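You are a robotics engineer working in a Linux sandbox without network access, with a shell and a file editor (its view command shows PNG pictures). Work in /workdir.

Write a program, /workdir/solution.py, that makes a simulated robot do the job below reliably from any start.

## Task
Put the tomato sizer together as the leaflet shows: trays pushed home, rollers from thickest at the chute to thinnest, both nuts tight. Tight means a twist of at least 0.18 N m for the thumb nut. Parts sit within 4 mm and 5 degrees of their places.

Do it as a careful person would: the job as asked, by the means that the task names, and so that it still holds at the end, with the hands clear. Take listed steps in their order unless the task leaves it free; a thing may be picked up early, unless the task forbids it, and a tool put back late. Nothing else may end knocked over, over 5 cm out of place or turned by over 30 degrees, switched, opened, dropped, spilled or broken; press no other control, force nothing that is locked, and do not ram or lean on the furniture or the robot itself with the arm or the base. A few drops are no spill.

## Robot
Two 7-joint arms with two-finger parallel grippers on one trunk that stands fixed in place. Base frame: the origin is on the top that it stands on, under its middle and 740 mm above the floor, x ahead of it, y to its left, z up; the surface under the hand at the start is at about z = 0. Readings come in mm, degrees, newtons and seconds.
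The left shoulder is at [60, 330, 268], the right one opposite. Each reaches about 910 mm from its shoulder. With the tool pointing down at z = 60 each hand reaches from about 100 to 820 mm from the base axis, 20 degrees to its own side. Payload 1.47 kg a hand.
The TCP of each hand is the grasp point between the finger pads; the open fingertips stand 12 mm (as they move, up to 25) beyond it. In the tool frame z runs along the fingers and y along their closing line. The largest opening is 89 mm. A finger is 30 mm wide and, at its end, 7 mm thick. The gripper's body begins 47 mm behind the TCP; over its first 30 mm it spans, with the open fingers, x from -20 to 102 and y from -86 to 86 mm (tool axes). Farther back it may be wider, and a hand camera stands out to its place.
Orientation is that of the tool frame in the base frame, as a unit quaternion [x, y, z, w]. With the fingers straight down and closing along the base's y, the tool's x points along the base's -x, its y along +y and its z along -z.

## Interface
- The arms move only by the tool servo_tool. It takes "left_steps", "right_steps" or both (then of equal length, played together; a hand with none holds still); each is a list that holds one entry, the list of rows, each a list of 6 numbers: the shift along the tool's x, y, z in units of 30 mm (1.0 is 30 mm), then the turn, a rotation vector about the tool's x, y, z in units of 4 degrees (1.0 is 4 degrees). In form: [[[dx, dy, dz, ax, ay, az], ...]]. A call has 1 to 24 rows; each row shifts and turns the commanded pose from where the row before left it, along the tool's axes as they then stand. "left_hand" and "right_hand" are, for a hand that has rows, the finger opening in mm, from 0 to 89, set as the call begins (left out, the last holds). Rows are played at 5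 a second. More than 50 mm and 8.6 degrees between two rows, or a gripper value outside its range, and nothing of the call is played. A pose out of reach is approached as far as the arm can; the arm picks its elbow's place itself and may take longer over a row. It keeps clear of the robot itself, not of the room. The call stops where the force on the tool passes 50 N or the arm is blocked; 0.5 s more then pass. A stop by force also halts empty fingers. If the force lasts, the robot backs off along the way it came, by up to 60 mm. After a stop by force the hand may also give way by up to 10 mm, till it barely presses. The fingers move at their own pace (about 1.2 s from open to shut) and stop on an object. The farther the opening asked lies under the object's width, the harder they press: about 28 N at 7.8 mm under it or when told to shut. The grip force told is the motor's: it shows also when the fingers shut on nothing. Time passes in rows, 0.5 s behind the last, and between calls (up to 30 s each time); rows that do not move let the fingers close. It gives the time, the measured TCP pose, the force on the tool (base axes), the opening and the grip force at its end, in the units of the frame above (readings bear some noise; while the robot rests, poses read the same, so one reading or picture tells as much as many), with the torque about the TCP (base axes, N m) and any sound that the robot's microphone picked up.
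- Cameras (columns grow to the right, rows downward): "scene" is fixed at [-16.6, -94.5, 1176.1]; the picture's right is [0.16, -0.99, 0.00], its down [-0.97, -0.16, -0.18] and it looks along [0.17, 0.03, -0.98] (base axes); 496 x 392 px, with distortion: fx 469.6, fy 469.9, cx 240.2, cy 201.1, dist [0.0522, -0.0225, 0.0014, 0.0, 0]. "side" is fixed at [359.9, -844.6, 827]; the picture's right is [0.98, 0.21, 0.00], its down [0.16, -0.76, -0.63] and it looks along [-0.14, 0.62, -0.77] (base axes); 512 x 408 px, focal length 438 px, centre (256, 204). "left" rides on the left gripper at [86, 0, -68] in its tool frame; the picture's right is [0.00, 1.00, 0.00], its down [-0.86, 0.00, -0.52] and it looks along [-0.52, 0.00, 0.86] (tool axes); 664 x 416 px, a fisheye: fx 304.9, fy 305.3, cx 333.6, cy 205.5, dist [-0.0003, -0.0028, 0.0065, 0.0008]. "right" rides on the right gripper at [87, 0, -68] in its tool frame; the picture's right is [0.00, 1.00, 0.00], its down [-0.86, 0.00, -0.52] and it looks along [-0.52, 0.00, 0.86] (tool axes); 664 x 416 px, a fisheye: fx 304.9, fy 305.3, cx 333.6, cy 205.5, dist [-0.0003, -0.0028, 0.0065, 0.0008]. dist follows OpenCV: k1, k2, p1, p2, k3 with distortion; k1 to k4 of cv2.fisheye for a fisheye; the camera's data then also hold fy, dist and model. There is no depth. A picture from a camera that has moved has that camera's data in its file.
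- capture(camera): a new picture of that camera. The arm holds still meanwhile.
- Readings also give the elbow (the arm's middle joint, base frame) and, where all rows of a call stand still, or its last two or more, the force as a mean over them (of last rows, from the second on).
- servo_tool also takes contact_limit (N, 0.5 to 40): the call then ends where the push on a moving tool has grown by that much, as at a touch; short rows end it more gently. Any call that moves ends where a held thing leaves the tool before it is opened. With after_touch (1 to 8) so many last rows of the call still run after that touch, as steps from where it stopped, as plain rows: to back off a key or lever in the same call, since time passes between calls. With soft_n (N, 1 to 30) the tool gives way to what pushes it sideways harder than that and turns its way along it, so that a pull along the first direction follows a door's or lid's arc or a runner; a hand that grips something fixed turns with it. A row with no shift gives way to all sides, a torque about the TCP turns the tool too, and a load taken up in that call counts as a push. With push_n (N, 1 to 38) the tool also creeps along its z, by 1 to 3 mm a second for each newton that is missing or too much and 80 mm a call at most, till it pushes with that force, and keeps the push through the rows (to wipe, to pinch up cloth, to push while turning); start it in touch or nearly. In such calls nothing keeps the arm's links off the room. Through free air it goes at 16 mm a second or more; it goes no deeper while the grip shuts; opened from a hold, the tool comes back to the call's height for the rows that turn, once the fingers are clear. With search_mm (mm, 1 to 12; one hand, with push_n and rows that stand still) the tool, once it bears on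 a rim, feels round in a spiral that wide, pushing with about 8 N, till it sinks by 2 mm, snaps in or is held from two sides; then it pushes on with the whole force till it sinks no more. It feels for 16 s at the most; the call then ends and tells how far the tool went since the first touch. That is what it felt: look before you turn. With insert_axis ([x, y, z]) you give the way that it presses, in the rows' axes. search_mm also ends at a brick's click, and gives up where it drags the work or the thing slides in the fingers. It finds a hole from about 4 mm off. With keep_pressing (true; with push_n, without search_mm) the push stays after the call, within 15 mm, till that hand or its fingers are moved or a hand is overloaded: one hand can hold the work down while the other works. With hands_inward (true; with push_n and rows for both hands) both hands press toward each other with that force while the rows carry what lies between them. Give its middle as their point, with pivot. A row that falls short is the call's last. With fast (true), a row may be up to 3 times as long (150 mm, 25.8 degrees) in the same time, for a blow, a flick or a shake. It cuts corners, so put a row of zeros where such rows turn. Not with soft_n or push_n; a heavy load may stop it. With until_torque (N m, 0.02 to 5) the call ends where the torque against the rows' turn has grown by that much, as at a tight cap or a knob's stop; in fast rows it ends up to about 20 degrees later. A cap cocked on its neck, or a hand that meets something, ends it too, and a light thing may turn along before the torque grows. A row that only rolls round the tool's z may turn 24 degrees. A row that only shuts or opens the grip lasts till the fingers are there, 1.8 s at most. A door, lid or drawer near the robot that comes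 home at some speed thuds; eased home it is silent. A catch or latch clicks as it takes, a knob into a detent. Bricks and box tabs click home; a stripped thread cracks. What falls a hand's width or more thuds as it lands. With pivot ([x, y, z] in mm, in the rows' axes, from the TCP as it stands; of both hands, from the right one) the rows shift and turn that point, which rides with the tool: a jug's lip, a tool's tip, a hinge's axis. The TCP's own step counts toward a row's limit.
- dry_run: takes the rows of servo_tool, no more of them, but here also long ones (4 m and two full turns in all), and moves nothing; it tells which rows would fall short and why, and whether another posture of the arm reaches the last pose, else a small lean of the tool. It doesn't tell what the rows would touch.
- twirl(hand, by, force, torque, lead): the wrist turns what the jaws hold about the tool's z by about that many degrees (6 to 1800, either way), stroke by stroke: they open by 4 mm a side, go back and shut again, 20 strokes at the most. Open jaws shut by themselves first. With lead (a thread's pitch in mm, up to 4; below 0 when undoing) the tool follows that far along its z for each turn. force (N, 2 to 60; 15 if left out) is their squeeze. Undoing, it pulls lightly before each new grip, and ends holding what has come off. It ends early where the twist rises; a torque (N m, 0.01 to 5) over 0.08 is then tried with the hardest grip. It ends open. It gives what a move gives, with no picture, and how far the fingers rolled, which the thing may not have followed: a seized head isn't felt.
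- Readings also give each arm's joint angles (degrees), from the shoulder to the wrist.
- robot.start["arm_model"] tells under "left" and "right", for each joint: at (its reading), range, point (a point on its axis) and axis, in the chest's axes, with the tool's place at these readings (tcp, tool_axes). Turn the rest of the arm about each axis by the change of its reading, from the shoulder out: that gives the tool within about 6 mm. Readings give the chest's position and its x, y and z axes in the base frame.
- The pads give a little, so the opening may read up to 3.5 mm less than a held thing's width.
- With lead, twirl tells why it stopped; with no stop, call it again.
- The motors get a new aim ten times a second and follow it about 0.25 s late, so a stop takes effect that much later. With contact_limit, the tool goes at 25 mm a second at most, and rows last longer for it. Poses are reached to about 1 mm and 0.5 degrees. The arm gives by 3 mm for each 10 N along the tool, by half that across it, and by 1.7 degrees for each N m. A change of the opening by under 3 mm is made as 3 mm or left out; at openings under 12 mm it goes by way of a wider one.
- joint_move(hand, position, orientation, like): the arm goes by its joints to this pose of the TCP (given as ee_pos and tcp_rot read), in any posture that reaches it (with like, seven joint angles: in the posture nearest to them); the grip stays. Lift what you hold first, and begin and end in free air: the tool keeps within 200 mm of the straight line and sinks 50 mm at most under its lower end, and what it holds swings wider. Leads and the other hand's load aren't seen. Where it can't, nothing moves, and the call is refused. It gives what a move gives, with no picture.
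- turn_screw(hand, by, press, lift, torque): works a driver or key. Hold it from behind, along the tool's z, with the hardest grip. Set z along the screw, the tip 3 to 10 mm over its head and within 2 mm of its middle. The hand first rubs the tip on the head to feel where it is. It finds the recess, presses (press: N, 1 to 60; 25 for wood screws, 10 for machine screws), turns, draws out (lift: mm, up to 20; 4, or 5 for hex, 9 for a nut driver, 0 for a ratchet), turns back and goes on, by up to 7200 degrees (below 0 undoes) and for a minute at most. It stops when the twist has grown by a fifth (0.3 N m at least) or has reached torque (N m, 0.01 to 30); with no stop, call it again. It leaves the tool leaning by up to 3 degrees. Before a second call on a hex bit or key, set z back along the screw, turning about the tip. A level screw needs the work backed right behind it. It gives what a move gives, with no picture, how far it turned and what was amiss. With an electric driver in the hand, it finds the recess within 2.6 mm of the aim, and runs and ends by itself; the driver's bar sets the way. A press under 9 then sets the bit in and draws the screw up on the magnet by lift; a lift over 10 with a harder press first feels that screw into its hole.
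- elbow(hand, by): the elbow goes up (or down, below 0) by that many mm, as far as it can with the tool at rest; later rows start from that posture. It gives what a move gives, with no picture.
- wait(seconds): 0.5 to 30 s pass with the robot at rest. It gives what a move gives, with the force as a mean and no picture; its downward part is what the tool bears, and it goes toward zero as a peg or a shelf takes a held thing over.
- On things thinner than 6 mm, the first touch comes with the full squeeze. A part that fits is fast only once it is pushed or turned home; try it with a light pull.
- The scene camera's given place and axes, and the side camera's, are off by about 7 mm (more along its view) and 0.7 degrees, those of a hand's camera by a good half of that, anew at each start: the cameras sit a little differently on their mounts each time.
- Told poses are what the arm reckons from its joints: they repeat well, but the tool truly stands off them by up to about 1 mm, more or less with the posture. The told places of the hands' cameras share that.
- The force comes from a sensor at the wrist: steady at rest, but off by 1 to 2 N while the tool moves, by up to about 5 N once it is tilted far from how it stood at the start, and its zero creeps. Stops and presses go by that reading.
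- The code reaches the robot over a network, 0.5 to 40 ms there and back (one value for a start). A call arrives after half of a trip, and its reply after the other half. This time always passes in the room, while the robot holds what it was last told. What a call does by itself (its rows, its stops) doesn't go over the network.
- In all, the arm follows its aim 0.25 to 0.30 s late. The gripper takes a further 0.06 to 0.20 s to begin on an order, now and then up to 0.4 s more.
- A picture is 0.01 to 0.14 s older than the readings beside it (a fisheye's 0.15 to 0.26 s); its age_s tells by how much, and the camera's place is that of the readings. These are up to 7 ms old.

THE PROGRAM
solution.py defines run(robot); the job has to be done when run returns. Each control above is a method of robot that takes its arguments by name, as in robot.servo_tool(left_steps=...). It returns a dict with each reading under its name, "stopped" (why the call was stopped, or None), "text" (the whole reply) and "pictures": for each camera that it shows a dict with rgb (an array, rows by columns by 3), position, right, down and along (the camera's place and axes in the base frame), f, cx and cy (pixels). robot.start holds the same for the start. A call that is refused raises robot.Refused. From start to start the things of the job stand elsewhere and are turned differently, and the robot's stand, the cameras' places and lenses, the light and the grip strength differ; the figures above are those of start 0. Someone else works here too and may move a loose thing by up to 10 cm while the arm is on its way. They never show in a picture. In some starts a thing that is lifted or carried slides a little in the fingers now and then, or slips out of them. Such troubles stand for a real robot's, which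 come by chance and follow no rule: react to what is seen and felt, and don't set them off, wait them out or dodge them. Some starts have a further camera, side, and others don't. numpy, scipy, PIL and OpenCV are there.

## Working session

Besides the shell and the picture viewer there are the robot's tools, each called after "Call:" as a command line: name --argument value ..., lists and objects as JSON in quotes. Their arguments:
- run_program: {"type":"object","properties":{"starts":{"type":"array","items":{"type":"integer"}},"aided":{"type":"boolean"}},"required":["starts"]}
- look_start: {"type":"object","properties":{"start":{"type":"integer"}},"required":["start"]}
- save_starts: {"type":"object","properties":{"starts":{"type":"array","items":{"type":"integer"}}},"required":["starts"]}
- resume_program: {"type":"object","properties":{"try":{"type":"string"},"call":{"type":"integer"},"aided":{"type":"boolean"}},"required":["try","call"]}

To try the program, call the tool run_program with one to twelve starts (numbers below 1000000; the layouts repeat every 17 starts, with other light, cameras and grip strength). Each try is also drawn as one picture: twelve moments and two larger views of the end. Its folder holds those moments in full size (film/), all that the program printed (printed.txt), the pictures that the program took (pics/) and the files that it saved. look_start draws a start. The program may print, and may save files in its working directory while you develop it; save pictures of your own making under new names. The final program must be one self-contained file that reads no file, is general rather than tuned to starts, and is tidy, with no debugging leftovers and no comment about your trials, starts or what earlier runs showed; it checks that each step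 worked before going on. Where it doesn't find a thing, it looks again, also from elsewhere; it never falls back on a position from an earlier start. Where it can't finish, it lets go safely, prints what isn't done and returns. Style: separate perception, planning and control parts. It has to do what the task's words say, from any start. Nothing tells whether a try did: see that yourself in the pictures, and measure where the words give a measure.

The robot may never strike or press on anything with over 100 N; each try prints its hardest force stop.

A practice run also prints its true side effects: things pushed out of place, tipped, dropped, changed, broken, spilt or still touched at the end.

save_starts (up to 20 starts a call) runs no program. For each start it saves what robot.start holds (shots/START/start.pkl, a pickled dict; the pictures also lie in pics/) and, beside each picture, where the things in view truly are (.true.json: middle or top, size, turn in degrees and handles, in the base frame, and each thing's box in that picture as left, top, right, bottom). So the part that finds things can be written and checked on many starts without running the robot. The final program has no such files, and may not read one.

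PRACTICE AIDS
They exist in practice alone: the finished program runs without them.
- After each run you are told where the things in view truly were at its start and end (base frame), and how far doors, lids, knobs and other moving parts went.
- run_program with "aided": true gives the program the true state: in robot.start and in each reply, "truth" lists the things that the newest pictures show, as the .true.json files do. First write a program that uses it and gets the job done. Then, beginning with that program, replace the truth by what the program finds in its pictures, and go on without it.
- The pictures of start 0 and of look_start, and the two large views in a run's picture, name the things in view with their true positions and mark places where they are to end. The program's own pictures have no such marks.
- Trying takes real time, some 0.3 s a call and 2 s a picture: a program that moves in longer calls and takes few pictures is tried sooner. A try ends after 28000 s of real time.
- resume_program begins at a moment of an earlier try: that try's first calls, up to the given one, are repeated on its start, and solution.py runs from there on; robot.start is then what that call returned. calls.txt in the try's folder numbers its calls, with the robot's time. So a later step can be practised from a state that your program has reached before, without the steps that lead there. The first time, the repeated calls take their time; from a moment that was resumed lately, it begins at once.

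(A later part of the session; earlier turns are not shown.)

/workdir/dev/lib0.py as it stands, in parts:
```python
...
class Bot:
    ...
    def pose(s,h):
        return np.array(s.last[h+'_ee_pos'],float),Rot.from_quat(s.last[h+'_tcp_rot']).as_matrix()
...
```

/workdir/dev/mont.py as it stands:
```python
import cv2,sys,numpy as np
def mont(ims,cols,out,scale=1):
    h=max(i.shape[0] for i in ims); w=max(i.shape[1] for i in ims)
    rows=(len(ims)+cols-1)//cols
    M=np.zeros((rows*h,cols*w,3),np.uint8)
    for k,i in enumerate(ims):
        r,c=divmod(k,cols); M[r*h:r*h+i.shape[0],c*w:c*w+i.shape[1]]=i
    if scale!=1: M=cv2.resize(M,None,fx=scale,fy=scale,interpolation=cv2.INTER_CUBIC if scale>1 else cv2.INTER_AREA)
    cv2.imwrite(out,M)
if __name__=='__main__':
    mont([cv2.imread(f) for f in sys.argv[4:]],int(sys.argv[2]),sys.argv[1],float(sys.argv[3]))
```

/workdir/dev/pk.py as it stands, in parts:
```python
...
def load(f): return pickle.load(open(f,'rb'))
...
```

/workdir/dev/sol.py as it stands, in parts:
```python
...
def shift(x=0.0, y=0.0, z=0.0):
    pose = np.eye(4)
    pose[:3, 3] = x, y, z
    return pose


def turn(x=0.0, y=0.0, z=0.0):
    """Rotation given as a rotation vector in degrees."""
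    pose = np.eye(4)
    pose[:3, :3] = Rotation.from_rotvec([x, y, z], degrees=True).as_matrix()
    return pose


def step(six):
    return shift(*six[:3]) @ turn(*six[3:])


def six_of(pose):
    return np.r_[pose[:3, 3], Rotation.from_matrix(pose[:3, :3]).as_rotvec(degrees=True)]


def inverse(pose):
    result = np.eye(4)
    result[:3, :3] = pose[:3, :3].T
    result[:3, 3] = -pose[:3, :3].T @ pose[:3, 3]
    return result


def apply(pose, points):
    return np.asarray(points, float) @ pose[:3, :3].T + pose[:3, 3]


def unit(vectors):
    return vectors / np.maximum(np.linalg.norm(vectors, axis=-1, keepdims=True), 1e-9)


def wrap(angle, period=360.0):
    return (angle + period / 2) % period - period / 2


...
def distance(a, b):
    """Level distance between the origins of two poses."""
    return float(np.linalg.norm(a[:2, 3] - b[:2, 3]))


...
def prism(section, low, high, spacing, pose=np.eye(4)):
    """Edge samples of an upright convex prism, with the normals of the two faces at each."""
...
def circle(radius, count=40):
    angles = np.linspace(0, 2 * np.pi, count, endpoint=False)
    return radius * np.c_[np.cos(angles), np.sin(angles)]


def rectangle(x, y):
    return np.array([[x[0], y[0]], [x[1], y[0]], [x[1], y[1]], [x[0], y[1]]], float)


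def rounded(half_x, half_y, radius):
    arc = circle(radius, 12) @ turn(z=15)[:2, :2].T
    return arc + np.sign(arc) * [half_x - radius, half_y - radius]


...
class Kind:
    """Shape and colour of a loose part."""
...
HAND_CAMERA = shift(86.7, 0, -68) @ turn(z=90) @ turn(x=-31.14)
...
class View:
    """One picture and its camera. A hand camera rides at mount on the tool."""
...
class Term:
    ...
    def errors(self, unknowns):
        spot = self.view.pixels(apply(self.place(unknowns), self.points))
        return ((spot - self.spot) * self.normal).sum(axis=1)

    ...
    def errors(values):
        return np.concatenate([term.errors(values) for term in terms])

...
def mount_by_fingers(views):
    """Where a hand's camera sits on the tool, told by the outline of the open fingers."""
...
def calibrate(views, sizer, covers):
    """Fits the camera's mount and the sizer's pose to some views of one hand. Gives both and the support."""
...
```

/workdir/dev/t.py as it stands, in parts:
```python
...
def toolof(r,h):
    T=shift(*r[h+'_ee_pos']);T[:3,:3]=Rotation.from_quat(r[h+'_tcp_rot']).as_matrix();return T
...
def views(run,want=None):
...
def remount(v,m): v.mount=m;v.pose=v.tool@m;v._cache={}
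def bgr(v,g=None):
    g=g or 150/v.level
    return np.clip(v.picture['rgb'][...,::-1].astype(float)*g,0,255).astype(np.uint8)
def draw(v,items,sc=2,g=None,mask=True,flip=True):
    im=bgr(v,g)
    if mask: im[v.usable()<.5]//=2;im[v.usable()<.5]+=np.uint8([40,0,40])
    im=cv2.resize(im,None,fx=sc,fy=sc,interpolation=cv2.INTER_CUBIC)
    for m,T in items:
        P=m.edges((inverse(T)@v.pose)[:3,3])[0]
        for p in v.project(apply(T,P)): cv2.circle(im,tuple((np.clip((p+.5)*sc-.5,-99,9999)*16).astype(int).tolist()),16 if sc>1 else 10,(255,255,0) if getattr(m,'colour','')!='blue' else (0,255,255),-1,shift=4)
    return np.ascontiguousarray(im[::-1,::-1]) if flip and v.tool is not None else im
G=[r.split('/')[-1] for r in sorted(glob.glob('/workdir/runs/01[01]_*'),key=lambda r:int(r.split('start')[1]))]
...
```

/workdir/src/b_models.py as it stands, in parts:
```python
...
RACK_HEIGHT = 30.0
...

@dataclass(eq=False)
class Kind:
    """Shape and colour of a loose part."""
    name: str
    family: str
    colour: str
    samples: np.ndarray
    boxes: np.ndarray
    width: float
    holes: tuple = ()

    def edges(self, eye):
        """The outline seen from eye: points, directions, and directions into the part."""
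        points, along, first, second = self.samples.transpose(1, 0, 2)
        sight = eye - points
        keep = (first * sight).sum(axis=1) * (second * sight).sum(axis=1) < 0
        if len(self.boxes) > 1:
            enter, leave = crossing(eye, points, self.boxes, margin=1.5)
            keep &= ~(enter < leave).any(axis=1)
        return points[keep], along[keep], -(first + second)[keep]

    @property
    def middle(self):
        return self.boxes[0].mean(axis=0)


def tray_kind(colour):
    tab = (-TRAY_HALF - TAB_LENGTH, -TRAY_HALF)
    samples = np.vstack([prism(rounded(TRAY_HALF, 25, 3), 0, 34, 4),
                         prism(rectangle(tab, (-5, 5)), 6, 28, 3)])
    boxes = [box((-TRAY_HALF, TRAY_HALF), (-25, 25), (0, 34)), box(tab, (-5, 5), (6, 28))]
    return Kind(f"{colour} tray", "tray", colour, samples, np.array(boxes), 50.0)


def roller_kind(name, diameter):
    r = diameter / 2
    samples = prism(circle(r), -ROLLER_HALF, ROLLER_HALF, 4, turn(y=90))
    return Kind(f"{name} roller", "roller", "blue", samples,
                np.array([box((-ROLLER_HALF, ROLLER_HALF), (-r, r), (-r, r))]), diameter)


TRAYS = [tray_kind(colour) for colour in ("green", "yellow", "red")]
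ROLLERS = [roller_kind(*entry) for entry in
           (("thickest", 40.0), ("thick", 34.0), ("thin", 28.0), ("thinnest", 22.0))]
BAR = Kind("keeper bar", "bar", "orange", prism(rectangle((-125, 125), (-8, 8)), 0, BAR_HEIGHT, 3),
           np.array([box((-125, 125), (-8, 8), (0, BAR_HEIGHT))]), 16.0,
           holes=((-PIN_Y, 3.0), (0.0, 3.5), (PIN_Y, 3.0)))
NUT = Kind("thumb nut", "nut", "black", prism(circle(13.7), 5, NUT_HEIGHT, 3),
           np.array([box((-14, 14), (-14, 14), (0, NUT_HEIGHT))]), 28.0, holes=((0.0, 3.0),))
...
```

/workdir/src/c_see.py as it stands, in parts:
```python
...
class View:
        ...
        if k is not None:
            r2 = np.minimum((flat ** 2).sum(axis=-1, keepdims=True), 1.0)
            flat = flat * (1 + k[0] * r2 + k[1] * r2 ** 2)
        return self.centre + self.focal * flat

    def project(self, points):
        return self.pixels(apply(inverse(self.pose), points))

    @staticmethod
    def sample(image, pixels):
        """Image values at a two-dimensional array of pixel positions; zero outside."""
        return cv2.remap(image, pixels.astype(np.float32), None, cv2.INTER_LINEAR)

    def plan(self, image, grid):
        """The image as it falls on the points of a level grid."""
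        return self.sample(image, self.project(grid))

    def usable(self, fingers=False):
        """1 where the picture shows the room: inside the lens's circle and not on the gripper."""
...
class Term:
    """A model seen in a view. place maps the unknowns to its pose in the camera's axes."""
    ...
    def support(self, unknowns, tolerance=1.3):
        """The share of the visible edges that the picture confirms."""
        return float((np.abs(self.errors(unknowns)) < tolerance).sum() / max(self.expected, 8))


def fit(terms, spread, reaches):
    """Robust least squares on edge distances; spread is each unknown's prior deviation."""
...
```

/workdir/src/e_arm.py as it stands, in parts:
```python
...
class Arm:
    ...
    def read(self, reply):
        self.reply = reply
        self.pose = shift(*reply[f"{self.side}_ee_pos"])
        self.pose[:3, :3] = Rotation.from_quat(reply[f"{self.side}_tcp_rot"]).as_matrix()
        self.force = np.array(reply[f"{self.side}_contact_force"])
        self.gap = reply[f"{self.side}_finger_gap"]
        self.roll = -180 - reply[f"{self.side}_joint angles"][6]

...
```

```bash
cd /workdir && python3 - <<'E'
s=open('src/c_see.py').read()
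s=s.replace('''    @staticmethod
    def sample(''','''    def rays(self, pixels):
        """Lines of sight in base axes, leaving the small lens distortion aside."""
        flat = (pixels - self.centre) / self.focal
        if self.picture.get("model") == "fisheye":
            angle = np.linalg.norm(flat, axis=-1, keepdims=True)
            return np.c_[unit(flat) * np.sin(angle), np.cos(angle)] @ self.pose[:3, :3].T
        return unit(np.c_[flat, np.ones(len(flat))]) @ self.pose[:3, :3].T

    def scale(self, point):
        """Pixels per mm at a point."""
        return self.focal[0] / np.linalg.norm(point - self.pose[:3, 3])

    @staticmethod
    def sample(''')
s+='''

@dataclass(eq=False)
class Thing:
    """A part at a pose; support is the share of its outline that a picture confirmed."""
    kind: Kind
    pose: np.ndarray
    support: float = 1.0

    @property
    def middle(self):
        return apply(self.pose, self.kind.middle)


def patches(view, colour, height):
    """Patches of a colour, taken to lie at that height: pose along the patch, length, width."""
    mask = cv2.morphologyEx((view.mask(colour) * view.usable()).astype(np.uint8), cv2.MORPH_OPEN, np.ones((3, 3)))
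    eye = view.pose[:3, 3]
    for contour in cv2.findContours(mask, cv2.RETR_EXTERNAL, cv2.CHAIN_APPROX_NONE)[0]:
        rays = view.rays(contour[:, 0].astype(float))
        if len(rays) < 14 or rays[:, 2].max() > -0.25:
            continue
        outline = eye + rays * (height - eye[2]) / rays[:, 2:]
        centre, (length, width), heading = cv2.minAreaRect(outline[:, :2].astype(np.float32))
        if length < width:
            length, width, heading = width, length, heading + 90
        yield shift(*centre) @ turn(z=heading), length, width


def refit(view, thing, reach, spread=(20, 20, 0, 0, 0, 15)):
    """Fits a part that lies within reach (mm) of where it is thought to be; spread is in base axes."""
    kind, pivot = thing.kind, shift(*thing.middle)
    toward, own = inverse(view.pose) @ pivot, inverse(pivot) @ thing.pose
    outline = Term(view, kind, lambda x: toward @ step(x) @ own, kind.colour)
    widest = max(reach * view.scale(thing.middle), 3.0)
    x = fit([outline], spread, np.geomspace(widest, 2.0, 3 + int(np.log2(widest))))
    tolerance = max(1.0, 0.7 * view.scale(thing.middle))
    shown = min(1.0, outline.expected / outline.total / 0.6)
    return Thing(kind, pivot @ step(x) @ own, outline.support(x, tolerance) * shown)


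def detect(view, kinds):
    """The parts of these kinds, all of one colour, that lie plainly in the view."""
    found = []
    for place, length, width in patches(view, kinds[0].colour, apply(kinds[0].rests[0], kinds[0].middle)[2]):
        fits = []
        for kind in kinds:
            low, high = kind.boxes[:, 0].min(axis=0), kind.boxes[:, 1].max(axis=0)
            size = high - low
            if not (0.6 * size[0] < length < 1.3 * size[0] + 25 and 0.5 * size[1] < width < 2.2 * size[1] + 10):
                continue
            for rest, heading in itertools.product(kind.rests, (0, 180) if kind.family == "tray" else (0,)):
                guess = place @ turn(z=heading) @ shift(-(low + high)[0] / 2) @ rest
                fits.append(refit(view, Thing(kind, guess), 12))
        if fits:
            found.append(max(fits, key=lambda thing: thing.support))
    return found
'''
open('src/c_see.py','w').write(s)
s=open('src/b_models.py').read()
s=s.replace('''    width: float
    holes: tuple = ()
''','''    width: float
    rests: tuple = (np.eye(4),)
    holes: tuple = ()
''')
s=s.replace('''(-r, r), (-r, r))]), diameter)''','''(-r, r), (-r, r))]), diameter,
                rests=(shift(z=RACK_HEIGHT), shift(z=r)))''')
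open('src/b_models.py','w').write(s)
E
cat src/a_base.py src/b_models.py src/c_see.py > dev/sol.py; cat > dev/t5.py <<'E'
from t import *
cal=pickle.load(open('dev/cal.pkl','rb'))
def truthpose(t):
    c=np.array(t['centre'],float)
    if 'tray' in t['name']: return shift(*c[:2])@turn(z=t['yaw']+90)@shift(15)
    if 'roller' in t['name']: return shift(*c)@turn(z=t['yaw']+90)
    return shift(*c[:2])@turn(z=t['yaw'])
if __name__=='__main__':
  E={}
  for run in G:
    vs=views(run,'survey');got={};false=[];t0=time.time();allt={}
    for v in vs:
        remount(v,cal[run].get(v.side+'2',cal[run][v.side]))
        for t in v.truth: allt[t['name'],tuple(np.round(t['centre'],-1))]=t
    for v in vs:
        for kinds in [[k] for k in TRAYS]+[ROLLERS,[BAR],[NUT]]:
            for th in detect(v,kinds):
                c=[t for t in allt.values() if (th.kind.name==t['name'] or th.kind.family=='tray'==t['name'][-4:]) and distance(truthpose(t),th.pose)<12]
                if c:
                    e=six_of(inverse(truthpose(c[0]))@th.pose);e[5]=wrap(six_of(th.pose)[5]-six_of(truthpose(c[0]))[5],{'tray':360,'nut':1e-3}.get(th.kind.family,180))
                    got.setdefault(th.kind.name.split()[0]+str(int(c[0]['centre'][0])),[]).append(round(th.support,2))
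                    if th.support>.6:E.setdefault(th.kind.family,[]).append(e)
                elif th.support>.3: false.append((th.kind.name,(th.pose[:3,3]-cal[run]['F'][:3,3]).round().tolist(),round(th.support,2)))
    print(run,len(vs),len(got),round(time.time()-t0,1),' '.join(f'{k}:{"/".join(map(str,s))}' for k,s in got.items()),'\n    FALSE',false)
  for k,e in E.items(): e=np.array(e);print(k,e.mean(0),e.std(0),abs(e).max(0))
E
python3 dev/t5.py
```

```text
011_start17 4 11 0.8 green262:0.92/0.89/0.72/0.6 yellow179:0.96 red118:0.82/0.93/0.82 keeper420:0.73/1.0/1.0 keeper366:0.73/0.7/0.88 thumb475:1.0/0.65/1.0/1.0 thick338:0.78/0.96 thinnest312:0.82/0.93 thickest286:0.8/0.94 thin259:0.8/0.93 thumb395:1.0/1.0 
    FALSE [('thumb nut', [34.0, 10.0, -0.0], 0.33), ('thumb nut', [-42.0, 88.0, -0.0], 0.35), ('thumb nut', [-31.0, -105.0, -0.0], 0.33), ('thinnest roller', [-133.0, 544.0, 11.0], 0.36), ('keeper bar', [14.0, -291.0, -0.0], 0.88), ('thumb nut', [549.0, -253.0, -0.0], 0.52), ('thumb nut', [315.0, 34.0, -0.0], 0.3), ('thumb nut', [227.0, 50.0, -0.0], 0.42), ('thumb nut', [-132.0, 613.0, -0.0], 0.65), ('thin roller', [-130.0, 530.0, 14.0], 0.39), ('keeper bar', [71.0, -320.0, -0.0], 0.62), ('thumb nut', [161.0, 634.0, -0.0], 0.44), ('thumb nut', [171.0, 1003.0, -0.0], 0.49), ('thumb nut', [-135.0, 612.0, -0.0], 0.38)]
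011_start18 4 11 0.7 green297:0.66/0.94/0.85/0.74 yellow238:0.85 red203:0.86/0.68/0.92/0.81 keeper480:0.95/1.0/1.0 keeper417:0.79/0.73/0.8/0.73 thumb643:1.0/1.0/1.0 thumb439:1.0/1.0/1.0 thin266:0.84/0.99 thickest229:0.96 thinnest192:0.95 thick155:0.96 
    FALSE [('thumb nut', [-363.0, 306.0, -0.0], 0.66), ('thickest roller', [-148.0, 289.0, 20.0], 0.48), ('thumb nut', [-41.0, 37.0, -0.0], 0.33), ('thumb nut', [-32.0, -106.0, -0.0], 0.31), ('thinnest roller', [-153.0, 304.0, 30.0], 0.39), ('thin roller', [-132.0, 532.0, 14.0], 0.41), ('keeper bar', [84.0, -306.0, -0.0], 0.71), ('thumb nut', [-18.0, -67.0, -0.0], 0.31), ('thumb nut', [-135.0, 614.0, -0.0], 0.62)]
010_start19 4 11 0.6 green201:0.9 yellow264:0.81 red227:0.72/0.61/0.47 thumb557:1.0/1.0/1.0 keeper446:0.98 keeper405:0.69 thick245:0.69/0.93 thumb587:1.0/1.0 thinnest231:0.93 thickest216:0.93 thin201:0.91 
    FALSE [('keeper bar', [48.0, -329.0, -0.0], 0.41), ('keeper bar', [9.0, -350.0, -0.0], 0.55), ('thumb nut', [-122.0, 245.0, -0.0], 0.31), ('thumb nut', [-53.0, -113.0, -0.0], 0.4), ('thin roller', [-133.0, 538.0, 14.0], 0.45), ('thumb nut', [442.0, -25.0, -0.0], 0.44), ('thumb nut', [371.0, -166.0, -0.0], 0.46), ('thumb nut', [-135.0, 614.0, -0.0], 0.71), ('thumb nut', [172.0, 65.0, -0.0], 0.35), ('thumb nut', [143.0, -153.0, -0.0], 0.35), ('thumb nut', [-146.0, 270.0, -0.0], 0.42), ('yellow tray', [-113.0, 1012.0, -0.0], 0.37), ('thin roller', [-132.0, 531.0, 14.0], 0.39), ('thumb nut', [-9.0, 824.0, -0.0], 0.42), ('thumb nut', [407.0, 71.0, -0.0], 0.33), ('thumb nut', [31.0, 556.0, -0.0], 0.5), ('thumb nut', [246.0, 63.0, -0.0], 0.92), ('thumb nut', [-136.0, 614.0, -0.0], 0.38)]
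011_start20 4 11 0.8 green343:0.72/0.79/0.78/0.52 yellow80:0.86 red198:0.87/0.86/0.78 keeper420:0.57/0.96/1.0 thumb495:0.44/0.67/1.0/1.0 thumb473:0.62/0.9/1.0/1.0 keeper475:0.98/0.76 thick296:0.56/0.91 thinnest261:0.96 thickest226:0.95 thin192:0.94 
    FALSE [('keeper bar', [74.0, -320.0, -0.0], 0.45), ('thumb nut', [287.0, 223.0, -0.0], 0.63), ('thin roller', [-114.0, 421.0, 30.0], 0.57), ('thinnest roller', [-158.0, 385.0, 30.0], 0.73), ('thickest roller', [-183.0, 340.0, 20.0], 0.71), ('thin roller', [-232.0, 293.0, 30.0], 0.74), ('keeper bar', [73.0, -315.0, -0.0], 0.88), ('keeper bar', [19.0, -287.0, -0.0], 0.78), ('thumb nut', [298.0, 61.0, -0.0], 0.53), ('thumb nut', [342.0, 1018.0, -0.0], 0.45), ('thumb nut', [190.0, 21.0, -0.0], 0.4), ('thumb nut', [-41.0, -28.0, -0.0], 0.31), ('thumb nut', [-131.0, 615.0, -0.0], 0.52), ('thumb nut', [-109.0, 374.0, -0.0], 0.31), ('thumb nut', [178.0, -29.0, -0.0], 0.31), ('thumb nut', [-135.0, 614.0, -0.0], 0.48)]
011_start22 4 10 0.7 green198:0.81 yellow400:0.78/0.89/0.8 red171:0.8/0.71 thumb531:1.0/0.56/1.0 thumb457:0.81/1.0/1.0/1.0 keeper524:0.99 thick231:0.83/0.97 thinnest256:0.84/0.96 thickest281:0.81/0.93 thin305:0.96 
    FALSE [('keeper bar', [126.0, -368.0, -0.0], 0.83), ('keeper bar', [-111.0, -449.0, -0.0], 0.64), ('thin roller', [-131.0, 538.0, 14.0], 0.45), ('thin roller', [-81.0, 225.0, 30.0], 0.49), ('thumb nut', [456.0, -189.0, -0.0], 0.44), ('thumb nut', [-133.0, 613.0, -0.0], 0.6), ('thumb nut', [186.0, 20.0, -0.0], 0.42), ('yellow tray', [-126.0, 1013.0, -0.0], 0.37), ('thinnest roller', [-135.0, 536.0, 11.0], 0.41), ('thumb nut', [424.0, 14.0, -0.0], 0.35), ('thumb nut', [266.0, 23.0, -0.0], 0.96), ('thumb nut', [-135.0, 614.0, -0.0], 0.48), ('thumb nut', [90.0, 103.0, -0.0], 0.33)]
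011_start25 4 11 0.8 green251:0.81/0.72 yellow303:0.81 red134:0.64/0.56 keeper403:0.96/0.76 keeper547:0.98 thumb455:0.85/1.0/1.0 thumb457:0.6/1.0/1.0 thick326:0.68/0.9 thinnest331:0.73/0.9 thickest336:0.84/1.0 thin341:0.76/0.96 
    FALSE [('thinnest roller', [189.0, -91.0, 10.0], 0.3), ('thinnest roller', [190.0, -64.0, 10.0], 0.35), ('keeper bar', [106.0, -310.0, -1.0], 0.55), ('thumb nut', [316.0, 270.0, -1.0], 0.66), ('thumb nut', [-31.0, -105.0, -1.0], 0.35), ('thinnest roller', [-121.0, 531.0, 29.0], 0.46), ('thumb nut', [557.0, -164.0, -1.0], 0.33), ('thumb nut', [229.0, 56.0, -1.0], 0.46), ('thumb nut', [-134.0, 614.0, -1.0], 0.67), ('thumb nut', [185.0, 47.0, -1.0], 0.31), ('yellow tray', [-113.0, 1013.0, -1.0], 0.33), ('thin roller', [-131.0, 531.0, 13.0], 0.45), ('keeper bar', [7.0, -267.0, -1.0], 0.74), ('thumb nut', [473.0, 39.0, -1.0], 0.4), ('thumb nut', [303.0, 56.0, -1.0], 0.92), ('thumb nut', [-136.0, 614.0, -1.0], 0.42)]
010_start27 4 11 0.6 green354:0.97/0.74/0.92/0.64 yellow192:0.89/0.91 red192:0.73/0.42/0.72 keeper501:0.61/1.0/0.59 keeper460:0.9/1.0/1.0 thumb467:0.98/1.0/1.0 thumb511:1.0/1.0/1.0 thin223:0.91 thickest210:0.94 thinnest198:0.93 thick185:0.91 
    FALSE [('thumb nut', [-202.0, -643.0, -0.0], 0.31), ('thumb nut', [237.0, 226.0, -0.0], 0.44), ('thumb nut', [235.0, -534.0, -0.0], 0.44), ('thinnest roller', [-133.0, 544.0, 11.0], 0.45), ('keeper bar', [101.0, -293.0, -0.0], 0.89), ('keeper bar', [59.0, -282.0, -0.0], 0.77), ('thumb nut', [490.0, -229.0, -0.0], 0.42), ('thumb nut', [236.0, 23.0, -0.0], 0.48), ('thumb nut', [156.0, 992.0, -0.0], 0.42), ('thumb nut', [-39.0, -93.0, -0.0], 0.33), ('thumb nut', [-135.0, 613.0, -0.0], 0.52), ('thumb nut', [27.0, -66.0, -0.0], 0.31), ('thumb nut', [-135.0, 614.0, -0.0], 0.52)]
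011_start28 4 11 0.5 green219:0.88/0.77/0.83 yellow211:0.87/0.5 red85:0.88/0.69/0.58 keeper382:0.96/0.98/0.9 keeper471:1.0/0.81 thumb368:0.67/1.0/1.0 thumb406:0.94/1.0/1.0 thick215:0.79/0.93 thinnest195:0.88 thickest176:0.93 thin157:0.93 
    FALSE [('thumb nut', [-671.0, -19.0, -1.0], 0.42), ('thumb nut', [251.0, -531.0, -1.0], 0.42), ('thumb nut', [-29.0, -104.0, -1.0], 0.31), ('thin roller', [-130.0, 539.0, 13.0], 0.49), ('thumb nut', [154.0, 995.0, -1.0], 0.54), ('thumb nut', [461.0, -315.0, -1.0], 0.45), ('thumb nut', [193.0, 136.0, -1.0], 0.46), ('thumb nut', [-134.0, 613.0, -1.0], 0.69), ('thumb nut', [124.0, 44.0, -1.0], 0.48), ('thin roller', [-132.0, 530.0, 13.0], 0.4), ('thumb nut', [-136.0, 613.0, -1.0], 0.48)]
011_start30 4 11 0.8 green232:0.86/0.83/0.57 yellow282:0.88/0.59 red206:0.74/0.75/0.59 keeper410:0.95/0.98/0.9 keeper576:0.92 thumb547:0.85/1.0/1.0 thick355:0.85/0.93 thinnest369:0.9/0.85 thickest383:0.67/0.83 thin396:0.68/0.82 thumb609:1.0/0.76 
    FALSE [('thumb nut', [63.0, -128.0, -0.0], 0.33), ('thumb nut', [-592.0, 153.0, -0.0], 0.35), ('thumb nut', [34.0, 273.0, -0.0], 0.44), ('thumb nut', [-47.0, 88.0, -0.0], 0.33), ('thumb nut', [-462.0, -10.0, -0.0], 0.38), ('thinnest roller', [-134.0, 543.0, 11.0], 0.46), ('thumb nut', [533.0, -146.0, -0.0], 0.38), ('thumb nut', [3.0, 452.0, -0.0], 0.35), ('thumb nut', [213.0, 52.0, -0.0], 0.5), ('thumb nut', [-134.0, 614.0, -0.0], 0.48), ('thumb nut', [166.0, 46.0, -0.0], 0.33), ('thumb nut', [162.0, -18.0, -0.0], 0.33), ('thinnest roller', [-135.0, 537.0, 11.0], 0.44), ('thumb nut', [-46.0, 253.0, -0.0], 0.4), ('thumb nut', [-136.0, 614.0, -0.0], 0.33), ('thumb nut', [-464.0, 777.0, -0.0], 0.31)]
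011_start31 4 11 0.6 green187:0.86/0.77/0.69 yellow237:0.82 red219:0.89/0.5/0.64 keeper400:0.62/0.78/1.0/0.99 thumb350:1.0/1.0/1.0 keeper588:0.99 thumb481:0.48/1.0/1.0 thickest182:0.66/0.9 thinnest189:0.79/0.9 thick197:0.94 thin175:0.88 
    FALSE [('thumb nut', [16.0, 150.0, -1.0], 0.33), ('thumb nut', [-38.0, 93.0, -1.0], 0.33), ('thin roller', [-240.0, 102.0, 13.0], 0.72), ('thumb nut', [-44.0, -83.0, -1.0], 0.35), ('thinnest roller', [-135.0, 534.0, 10.0], 0.43), ('thumb nut', [25.0, 47.0, -1.0], 0.33), ('thumb nut', [25.0, -67.0, -1.0], 0.38), ('thumb nut', [-155.0, 288.0, -1.0], 0.31)]
011_start32 4 11 0.6 green247:0.86/0.46 yellow281:0.7/0.49 red218:0.57/0.79 thumb540:1.0/1.0/1.0/1.0 keeper486:0.99/1.0 keeper444:0.98/1.0 thumb448:1.0/1.0/1.0 thin283:0.99 thickest254:1.0 thinnest225:1.0 thick196:0.96 
    FALSE [('keeper bar', [44.0, -333.0, -1.0], 0.78), ('thin roller', [-129.0, 246.0, 29.0], 0.45), ('thumb nut', [53.0, -112.0, -1.0], 0.31), ('thumb nut', [-118.0, -306.0, -1.0], 0.56), ('thin roller', [-136.0, 541.0, 13.0], 0.32), ('keeper bar', [41.0, -312.0, -1.0], 0.78), ('thumb nut', [448.0, -207.0, -1.0], 0.55), ('thumb nut', [221.0, 35.0, -1.0], 0.38), ('thumb nut', [-133.0, 617.0, -1.0], 0.48), ('thinnest roller', [-133.0, 539.0, 10.0], 0.44), ('thumb nut', [174.0, 1014.0, -1.0], 0.49), ('thumb nut', [27.0, -66.0, -1.0], 0.33), ('thumb nut', [-19.0, -66.0, -1.0], 0.31), ('thumb nut', [-135.0, 615.0, -1.0], 0.42), ('thumb nut', [-350.0, 163.0, -1.0], 0.49)]
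tray [-0.6  -0.06 -0.    0.    0.    2.87] [ 1.92  1.6   0.    0.    0.   21.97] [  6.47   5.87   0.     0.     0.   179.63]
bar [ 0.88 -0.08  0.    0.    0.   -0.1 ] [2.65 1.17 0.   0.   0.   0.28] [10.03  3.04  0.    0.    0.    0.58]
nut [ 0.03 -0.17  0.    0.    0.   -0.  ] [1.65 1.42 0.   0.   0.   0.  ] [6.78 4.62 0.   0.   0.   0.  ]
roller [-2.21  0.33 -4.61  0.    0.   -0.06] [4.03 2.23 6.61 0.   0.   0.38] [11.13  8.56 19.    0.    0.    1.01]
```

```bash
cd /workdir && cat > dev/t6.py <<'E'
from t import *
import sol
from scipy.optimize import minimize
def V(f,M=None):
    d=pickle.load(open(f,'rb'));r=d['reply'];h=min(('left','right'),key=lambda h:np.linalg.norm(np.array(r[h+'_ee_pos'])-d['position']))
    v=View(d,toolof(r,h),r[h+'_finger_gap'],(M or {}).get(h,HAND_CAMERA));v.side=h;return v
M={}
for h,fs in(('right',['fr0','fr3','fr6','fr9']),('left',['fl0','fl2','fl4'])):
    vs=[V(f'runs/004_start0/{f}.pkl') for f in fs];m=mount_by_fingers(vs)
    for v in vs: remount(v,m)
    M[h],F,s=calibrate(vs,shift(350,-105),[]);print(h,six_of(inverse(HAND_CAMERA)@M[h]),six_of(F),s)
pickle.dump(M,open('dev/m0.pkl','wb'))
def study(make,p0,items):
    # items: list of (pose guess, views, arg)
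    p=np.array(p0,float)
    for it in range(4):
        A=[];B=[];S=[]
        for T0,vs,arg in items:
            k=make(p,arg);terms=[Term(v,k,lambda x,v=v:inverse(v.pose)@T0@step(x),k.colour) for v in vs]
            x=fit(terms,[5,5,.3,0,0,3],(8,5,3,2));S+=[t.support(x,1) for t in terms]
            for t in terms:
                e=t.errors(x);idx=[np.argmin(np.linalg.norm(k.samples[:,0]-q,axis=1)) for q in t.points];J=[];keep=t.points
                for j in range(len(p)):
                    q=p.copy();q[j]+=1e-3;k2=make(q,arg);t.points=k2.samples[idx,0];J.append((t.errors(x)-e)/1e-3)
                t.points=keep;A.append(np.array(J).T);B.append(e)
        A=np.vstack(A);B=np.concatenate(B);w=1/(1+B**2)
        p-=np.linalg.solve((A.T*w)@A+np.eye(len(p))*.5,(A.T*w)@B);print(p,np.mean(S).round(2),np.median(abs(B)).round(2))
    return p
def tray(p,c):
    tab=(-p[5],-p[0]);samples=np.vstack([prism(rounded(p[0],p[1],p[2]),p[3],p[4],4),prism(rectangle(tab,(-p[6],p[6])),p[7],p[8],3)])
    return Kind('t','tray',c,samples,TRAYS[0].boxes,50)
if __name__=='__main__':
    vs=[V(f'runs/004_start0/tr{i}.pkl',M) for i in range(5)]+[V(f'runs/004_start0/bar{i}.pkl',M) for i in range(3)]
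    tp=lambda x,y,a:shift(x,y)@turn(z=a+90)@shift(15)
    p=study(tray,[52.1,25.1,3,0,34.1,82.1,5.1,6,28.1],[(tp(262,-387,-93),vs,'green'),(tp(179,-525,-21),vs,'yellow')])
    def rol(p,d):
        s=prism(circle(d/2+p[1]),-p[0],p[0],4,turn(y=90));return Kind('r','roller','blue',s,ROLLERS[0].boxes,d)
    vr=[V(f'runs/004_start0/rack{i}.pkl',M) for i in range(8)]
    p2=study(rol,[42.1,0],[(shift(x,y,30)@turn(z=-27),vr,d) for x,y,d in((286,252,40),(338,355,34),(259,200,28),(312,304,22))])
    def bar(p,_): return Kind('b','bar','orange',prism(rectangle((-p[0],p[0]),(-p[1],p[1])),p[2],p[3],3),BAR.boxes,16)
    study(bar,[125,8,0,12.1],[(shift(366,-418)@turn(z=-92),vs,0),(shift(420,-410)@turn(z=-89),vs,0)])
    def nut(p,_): return Kind('n','nut','black',prism(circle(p[0]),p[1],p[2],3),NUT.boxes,28)
    vn=[V(f'runs/004_start0/nut{i}.pkl',M) for i in range(4)]
    study(nut,[13.7,5,17],[(shift(475,181),vn,0),(shift(395,95),vn,0)])
    ims=[]
    for v in vs[:3]:
        th=refit(v,Thing(TRAYS[0],tp(262,-387,-93)),5);print(th.support,six_of(th.pose));ims.append(draw(v,[(th.kind,th.pose)],3)[200:1050,550:1450])
    for v in vr[:3]:
        th=refit(v,Thing(ROLLERS[0],shift(286,252,30)@turn(z=-27)),5);print(th.support,six_of(th.pose));ims.append(draw(v,[(th.kind,th.pose)],3)[200:1050,650:1550])
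    mont(ims,3,'v/m2.png',.7)
E
python3 dev/t6.py
```

```text
right [ 3.93 -3.09  1.03 -0.16  0.12 -0.06] [ 349.27 -104.72    0.25    0.      0.      0.27] 0.8967640398550725
left [-3.75  0.49 -9.24 -0.5   0.42 -0.29] [ 350.63 -105.09    0.72    0.      0.      0.05] 0.8754735128918898
[52.64 24.89  4.08  1.96 34.2  81.24  4.72  6.34 30.43] 0.46 0.61
[52.85 24.8   4.48  2.9  34.16 80.53  4.56  6.79 31.44] 0.63 0.43
[52.88 24.77  4.56  3.25 34.13 80.38  4.5   7.94 31.66] 0.72 0.34
[52.89 24.78  4.62  3.51 34.09 80.1   4.47  9.66 31.79] 0.74 0.32
[41.82 -0.11] 0.78 0.35
[41.66 -0.15] 0.81 0.26
[41.57 -0.16] 0.83 0.25
[41.51 -0.17] 0.83 0.24
[124.75   7.81   0.7   12.08] 0.76 0.52
[124.52   7.76   0.81  12.12] 0.9 0.28
[124.38   7.74   0.84  12.18] 0.91 0.26
[124.33   7.73   0.86  12.22] 0.91 0.25
[13.65  5.84 16.62] 0.7 0.65
[13.63  6.   16.47] 0.82 0.45
[13.62  6.02 16.4 ] 0.83 0.41
[13.62  5.99 16.35] 0.83 0.42
0.782258064516129 [ 278.27 -387.09    0.      0.      0.     -2.48]
0.5655737704918032 [ 277.69 -387.57    0.      0.      0.     -1.71]
0.6166666666666667 [ 276.54 -387.64    0.      0.      0.     -1.06]
0.7317073170731707 [285.4  252.51  30.     0.     0.   -26.98]
0.8125 [285.97 252.19  30.     0.     0.   -26.96]
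0.7560975609756098 [284.56 252.99  30.     0.     0.   -26.93]
```

View /workdir/v/m2.png

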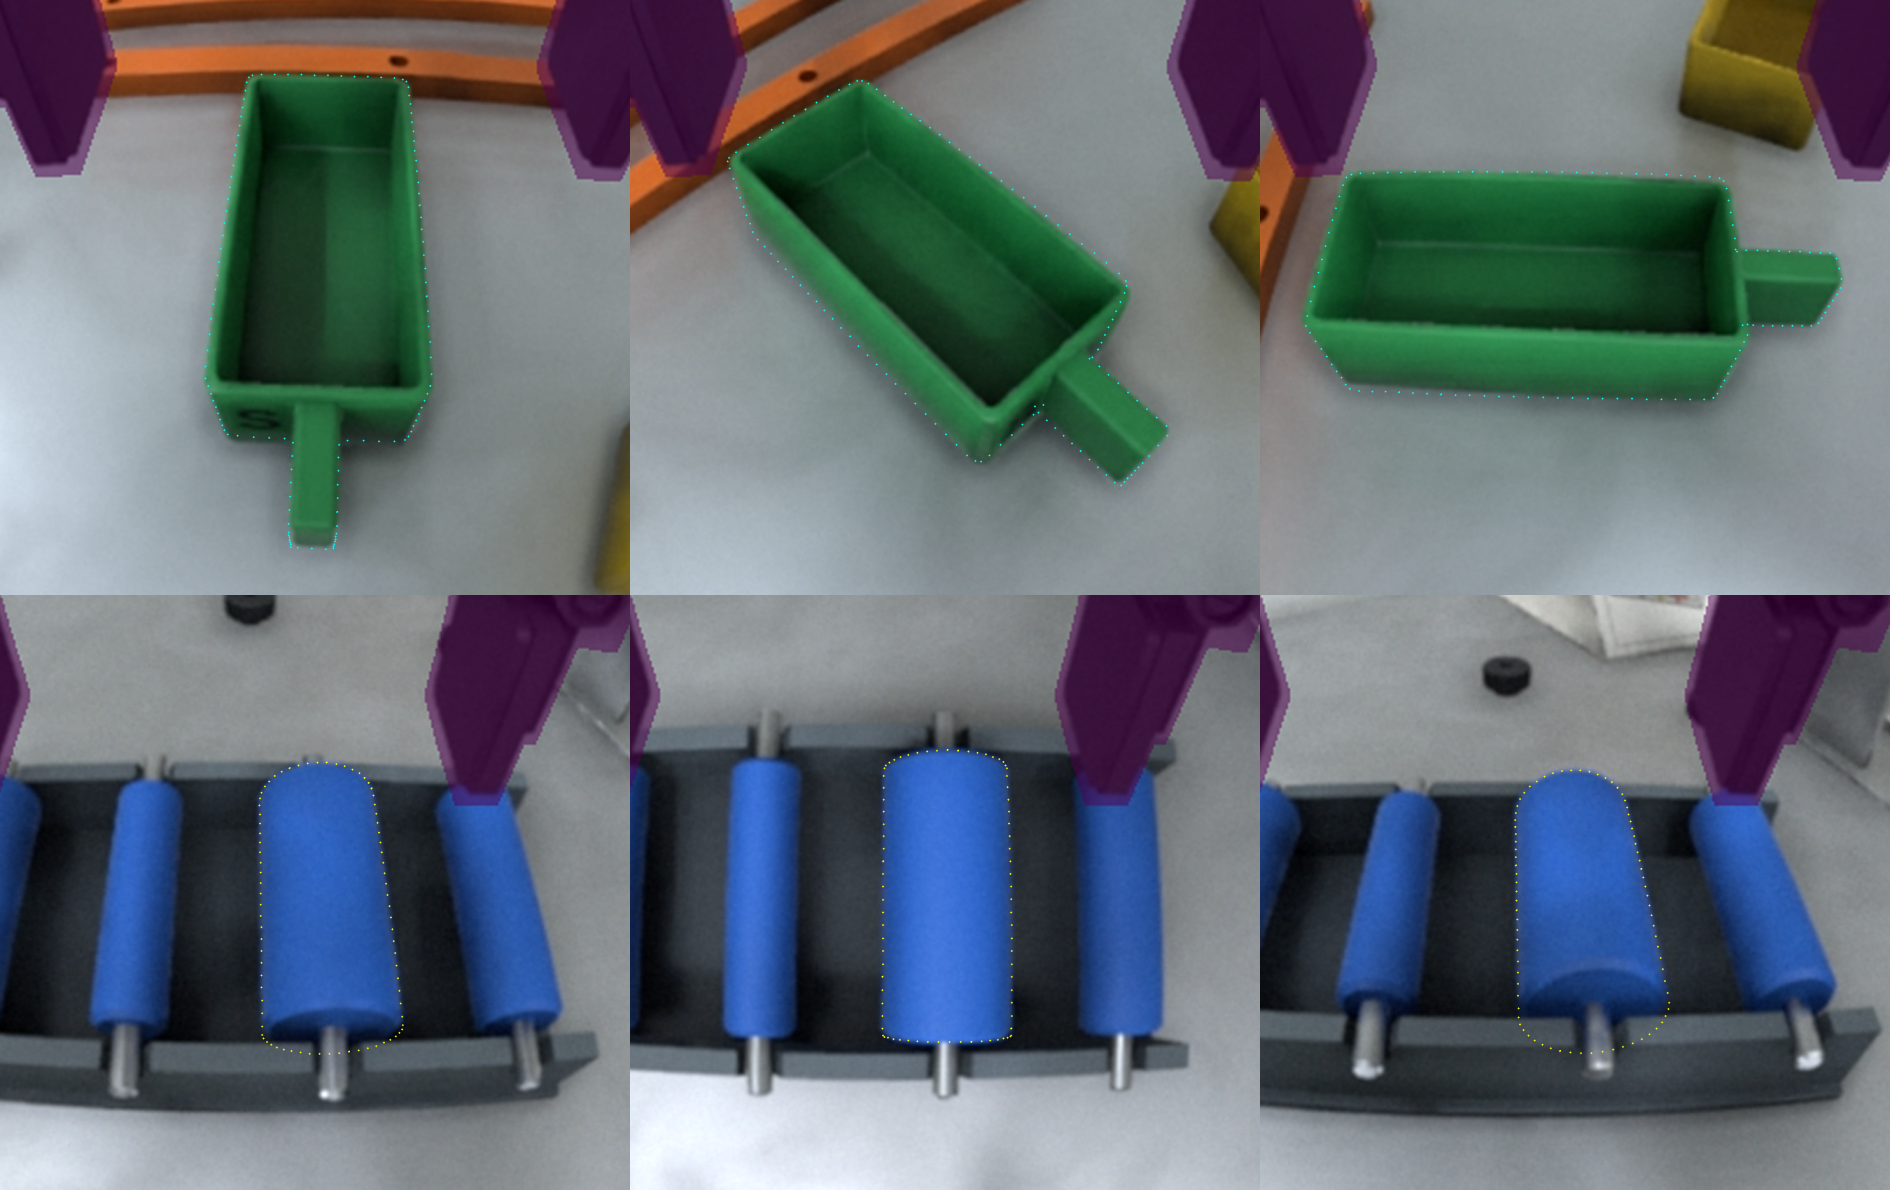

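```bash
cd /workdir && cat > dev/t7.py <<'E'
from t import *
cal=pickle.load(open('dev/cal.pkl','rb'));run=G[5];F=cal[run]['true'];ims=[]
vs=views(run,'frame')
def seg(im,v,a,b,sc,c):
    P=v.project(apply(F,np.linspace(a,b,12)));cv2.polylines(im,[np.round(((P+.5)*sc-.5)*16).astype(np.int32)],False,c,1,cv2.LINE_AA,4)
prof=np.array([(128,4),(128,84),(177,113),(177,133),(128,104)])
for v in vs:
    if (v.side,v.tag[6:]) not in(('right','0 20'),('right','-45 0'),('left','45 -15'),('right','135 0'),('left','180 -25'),('left','-90 -25')): continue
    remount(v,cal[run][v.side]);sc=4
    im=cv2.resize(bgr(v),None,fx=sc,fy=sc,interpolation=cv2.INTER_CUBIC)
    for x in(-41,41):
        for a,b in zip(prof,prof[1:]): seg(im,v,[x,*a],[x,*b],sc,(0,0,255))
    seg(im,v,[-41,177,113],[41,177,113],sc,(0,0,255))
    R=[(-85,-150),(66,-150),(66,150),(-85,150),(-85,-150)]
    for a,b in zip(R,R[1:]): seg(im,v,[*a,4],[*b,4],sc,(0,255,0))
    c=(v.project(apply(F,[0,135,70]))*sc).astype(int);im=cv2.getRectSubPix(im,(800,800),(int(c[0]),int(c[1])))
    ims.append(np.ascontiguousarray(im[::-1,::-1]))
mont(ims,3,'v/m2.png',.8)
E
python3 dev/t7.py
```

```text
(no output)
```

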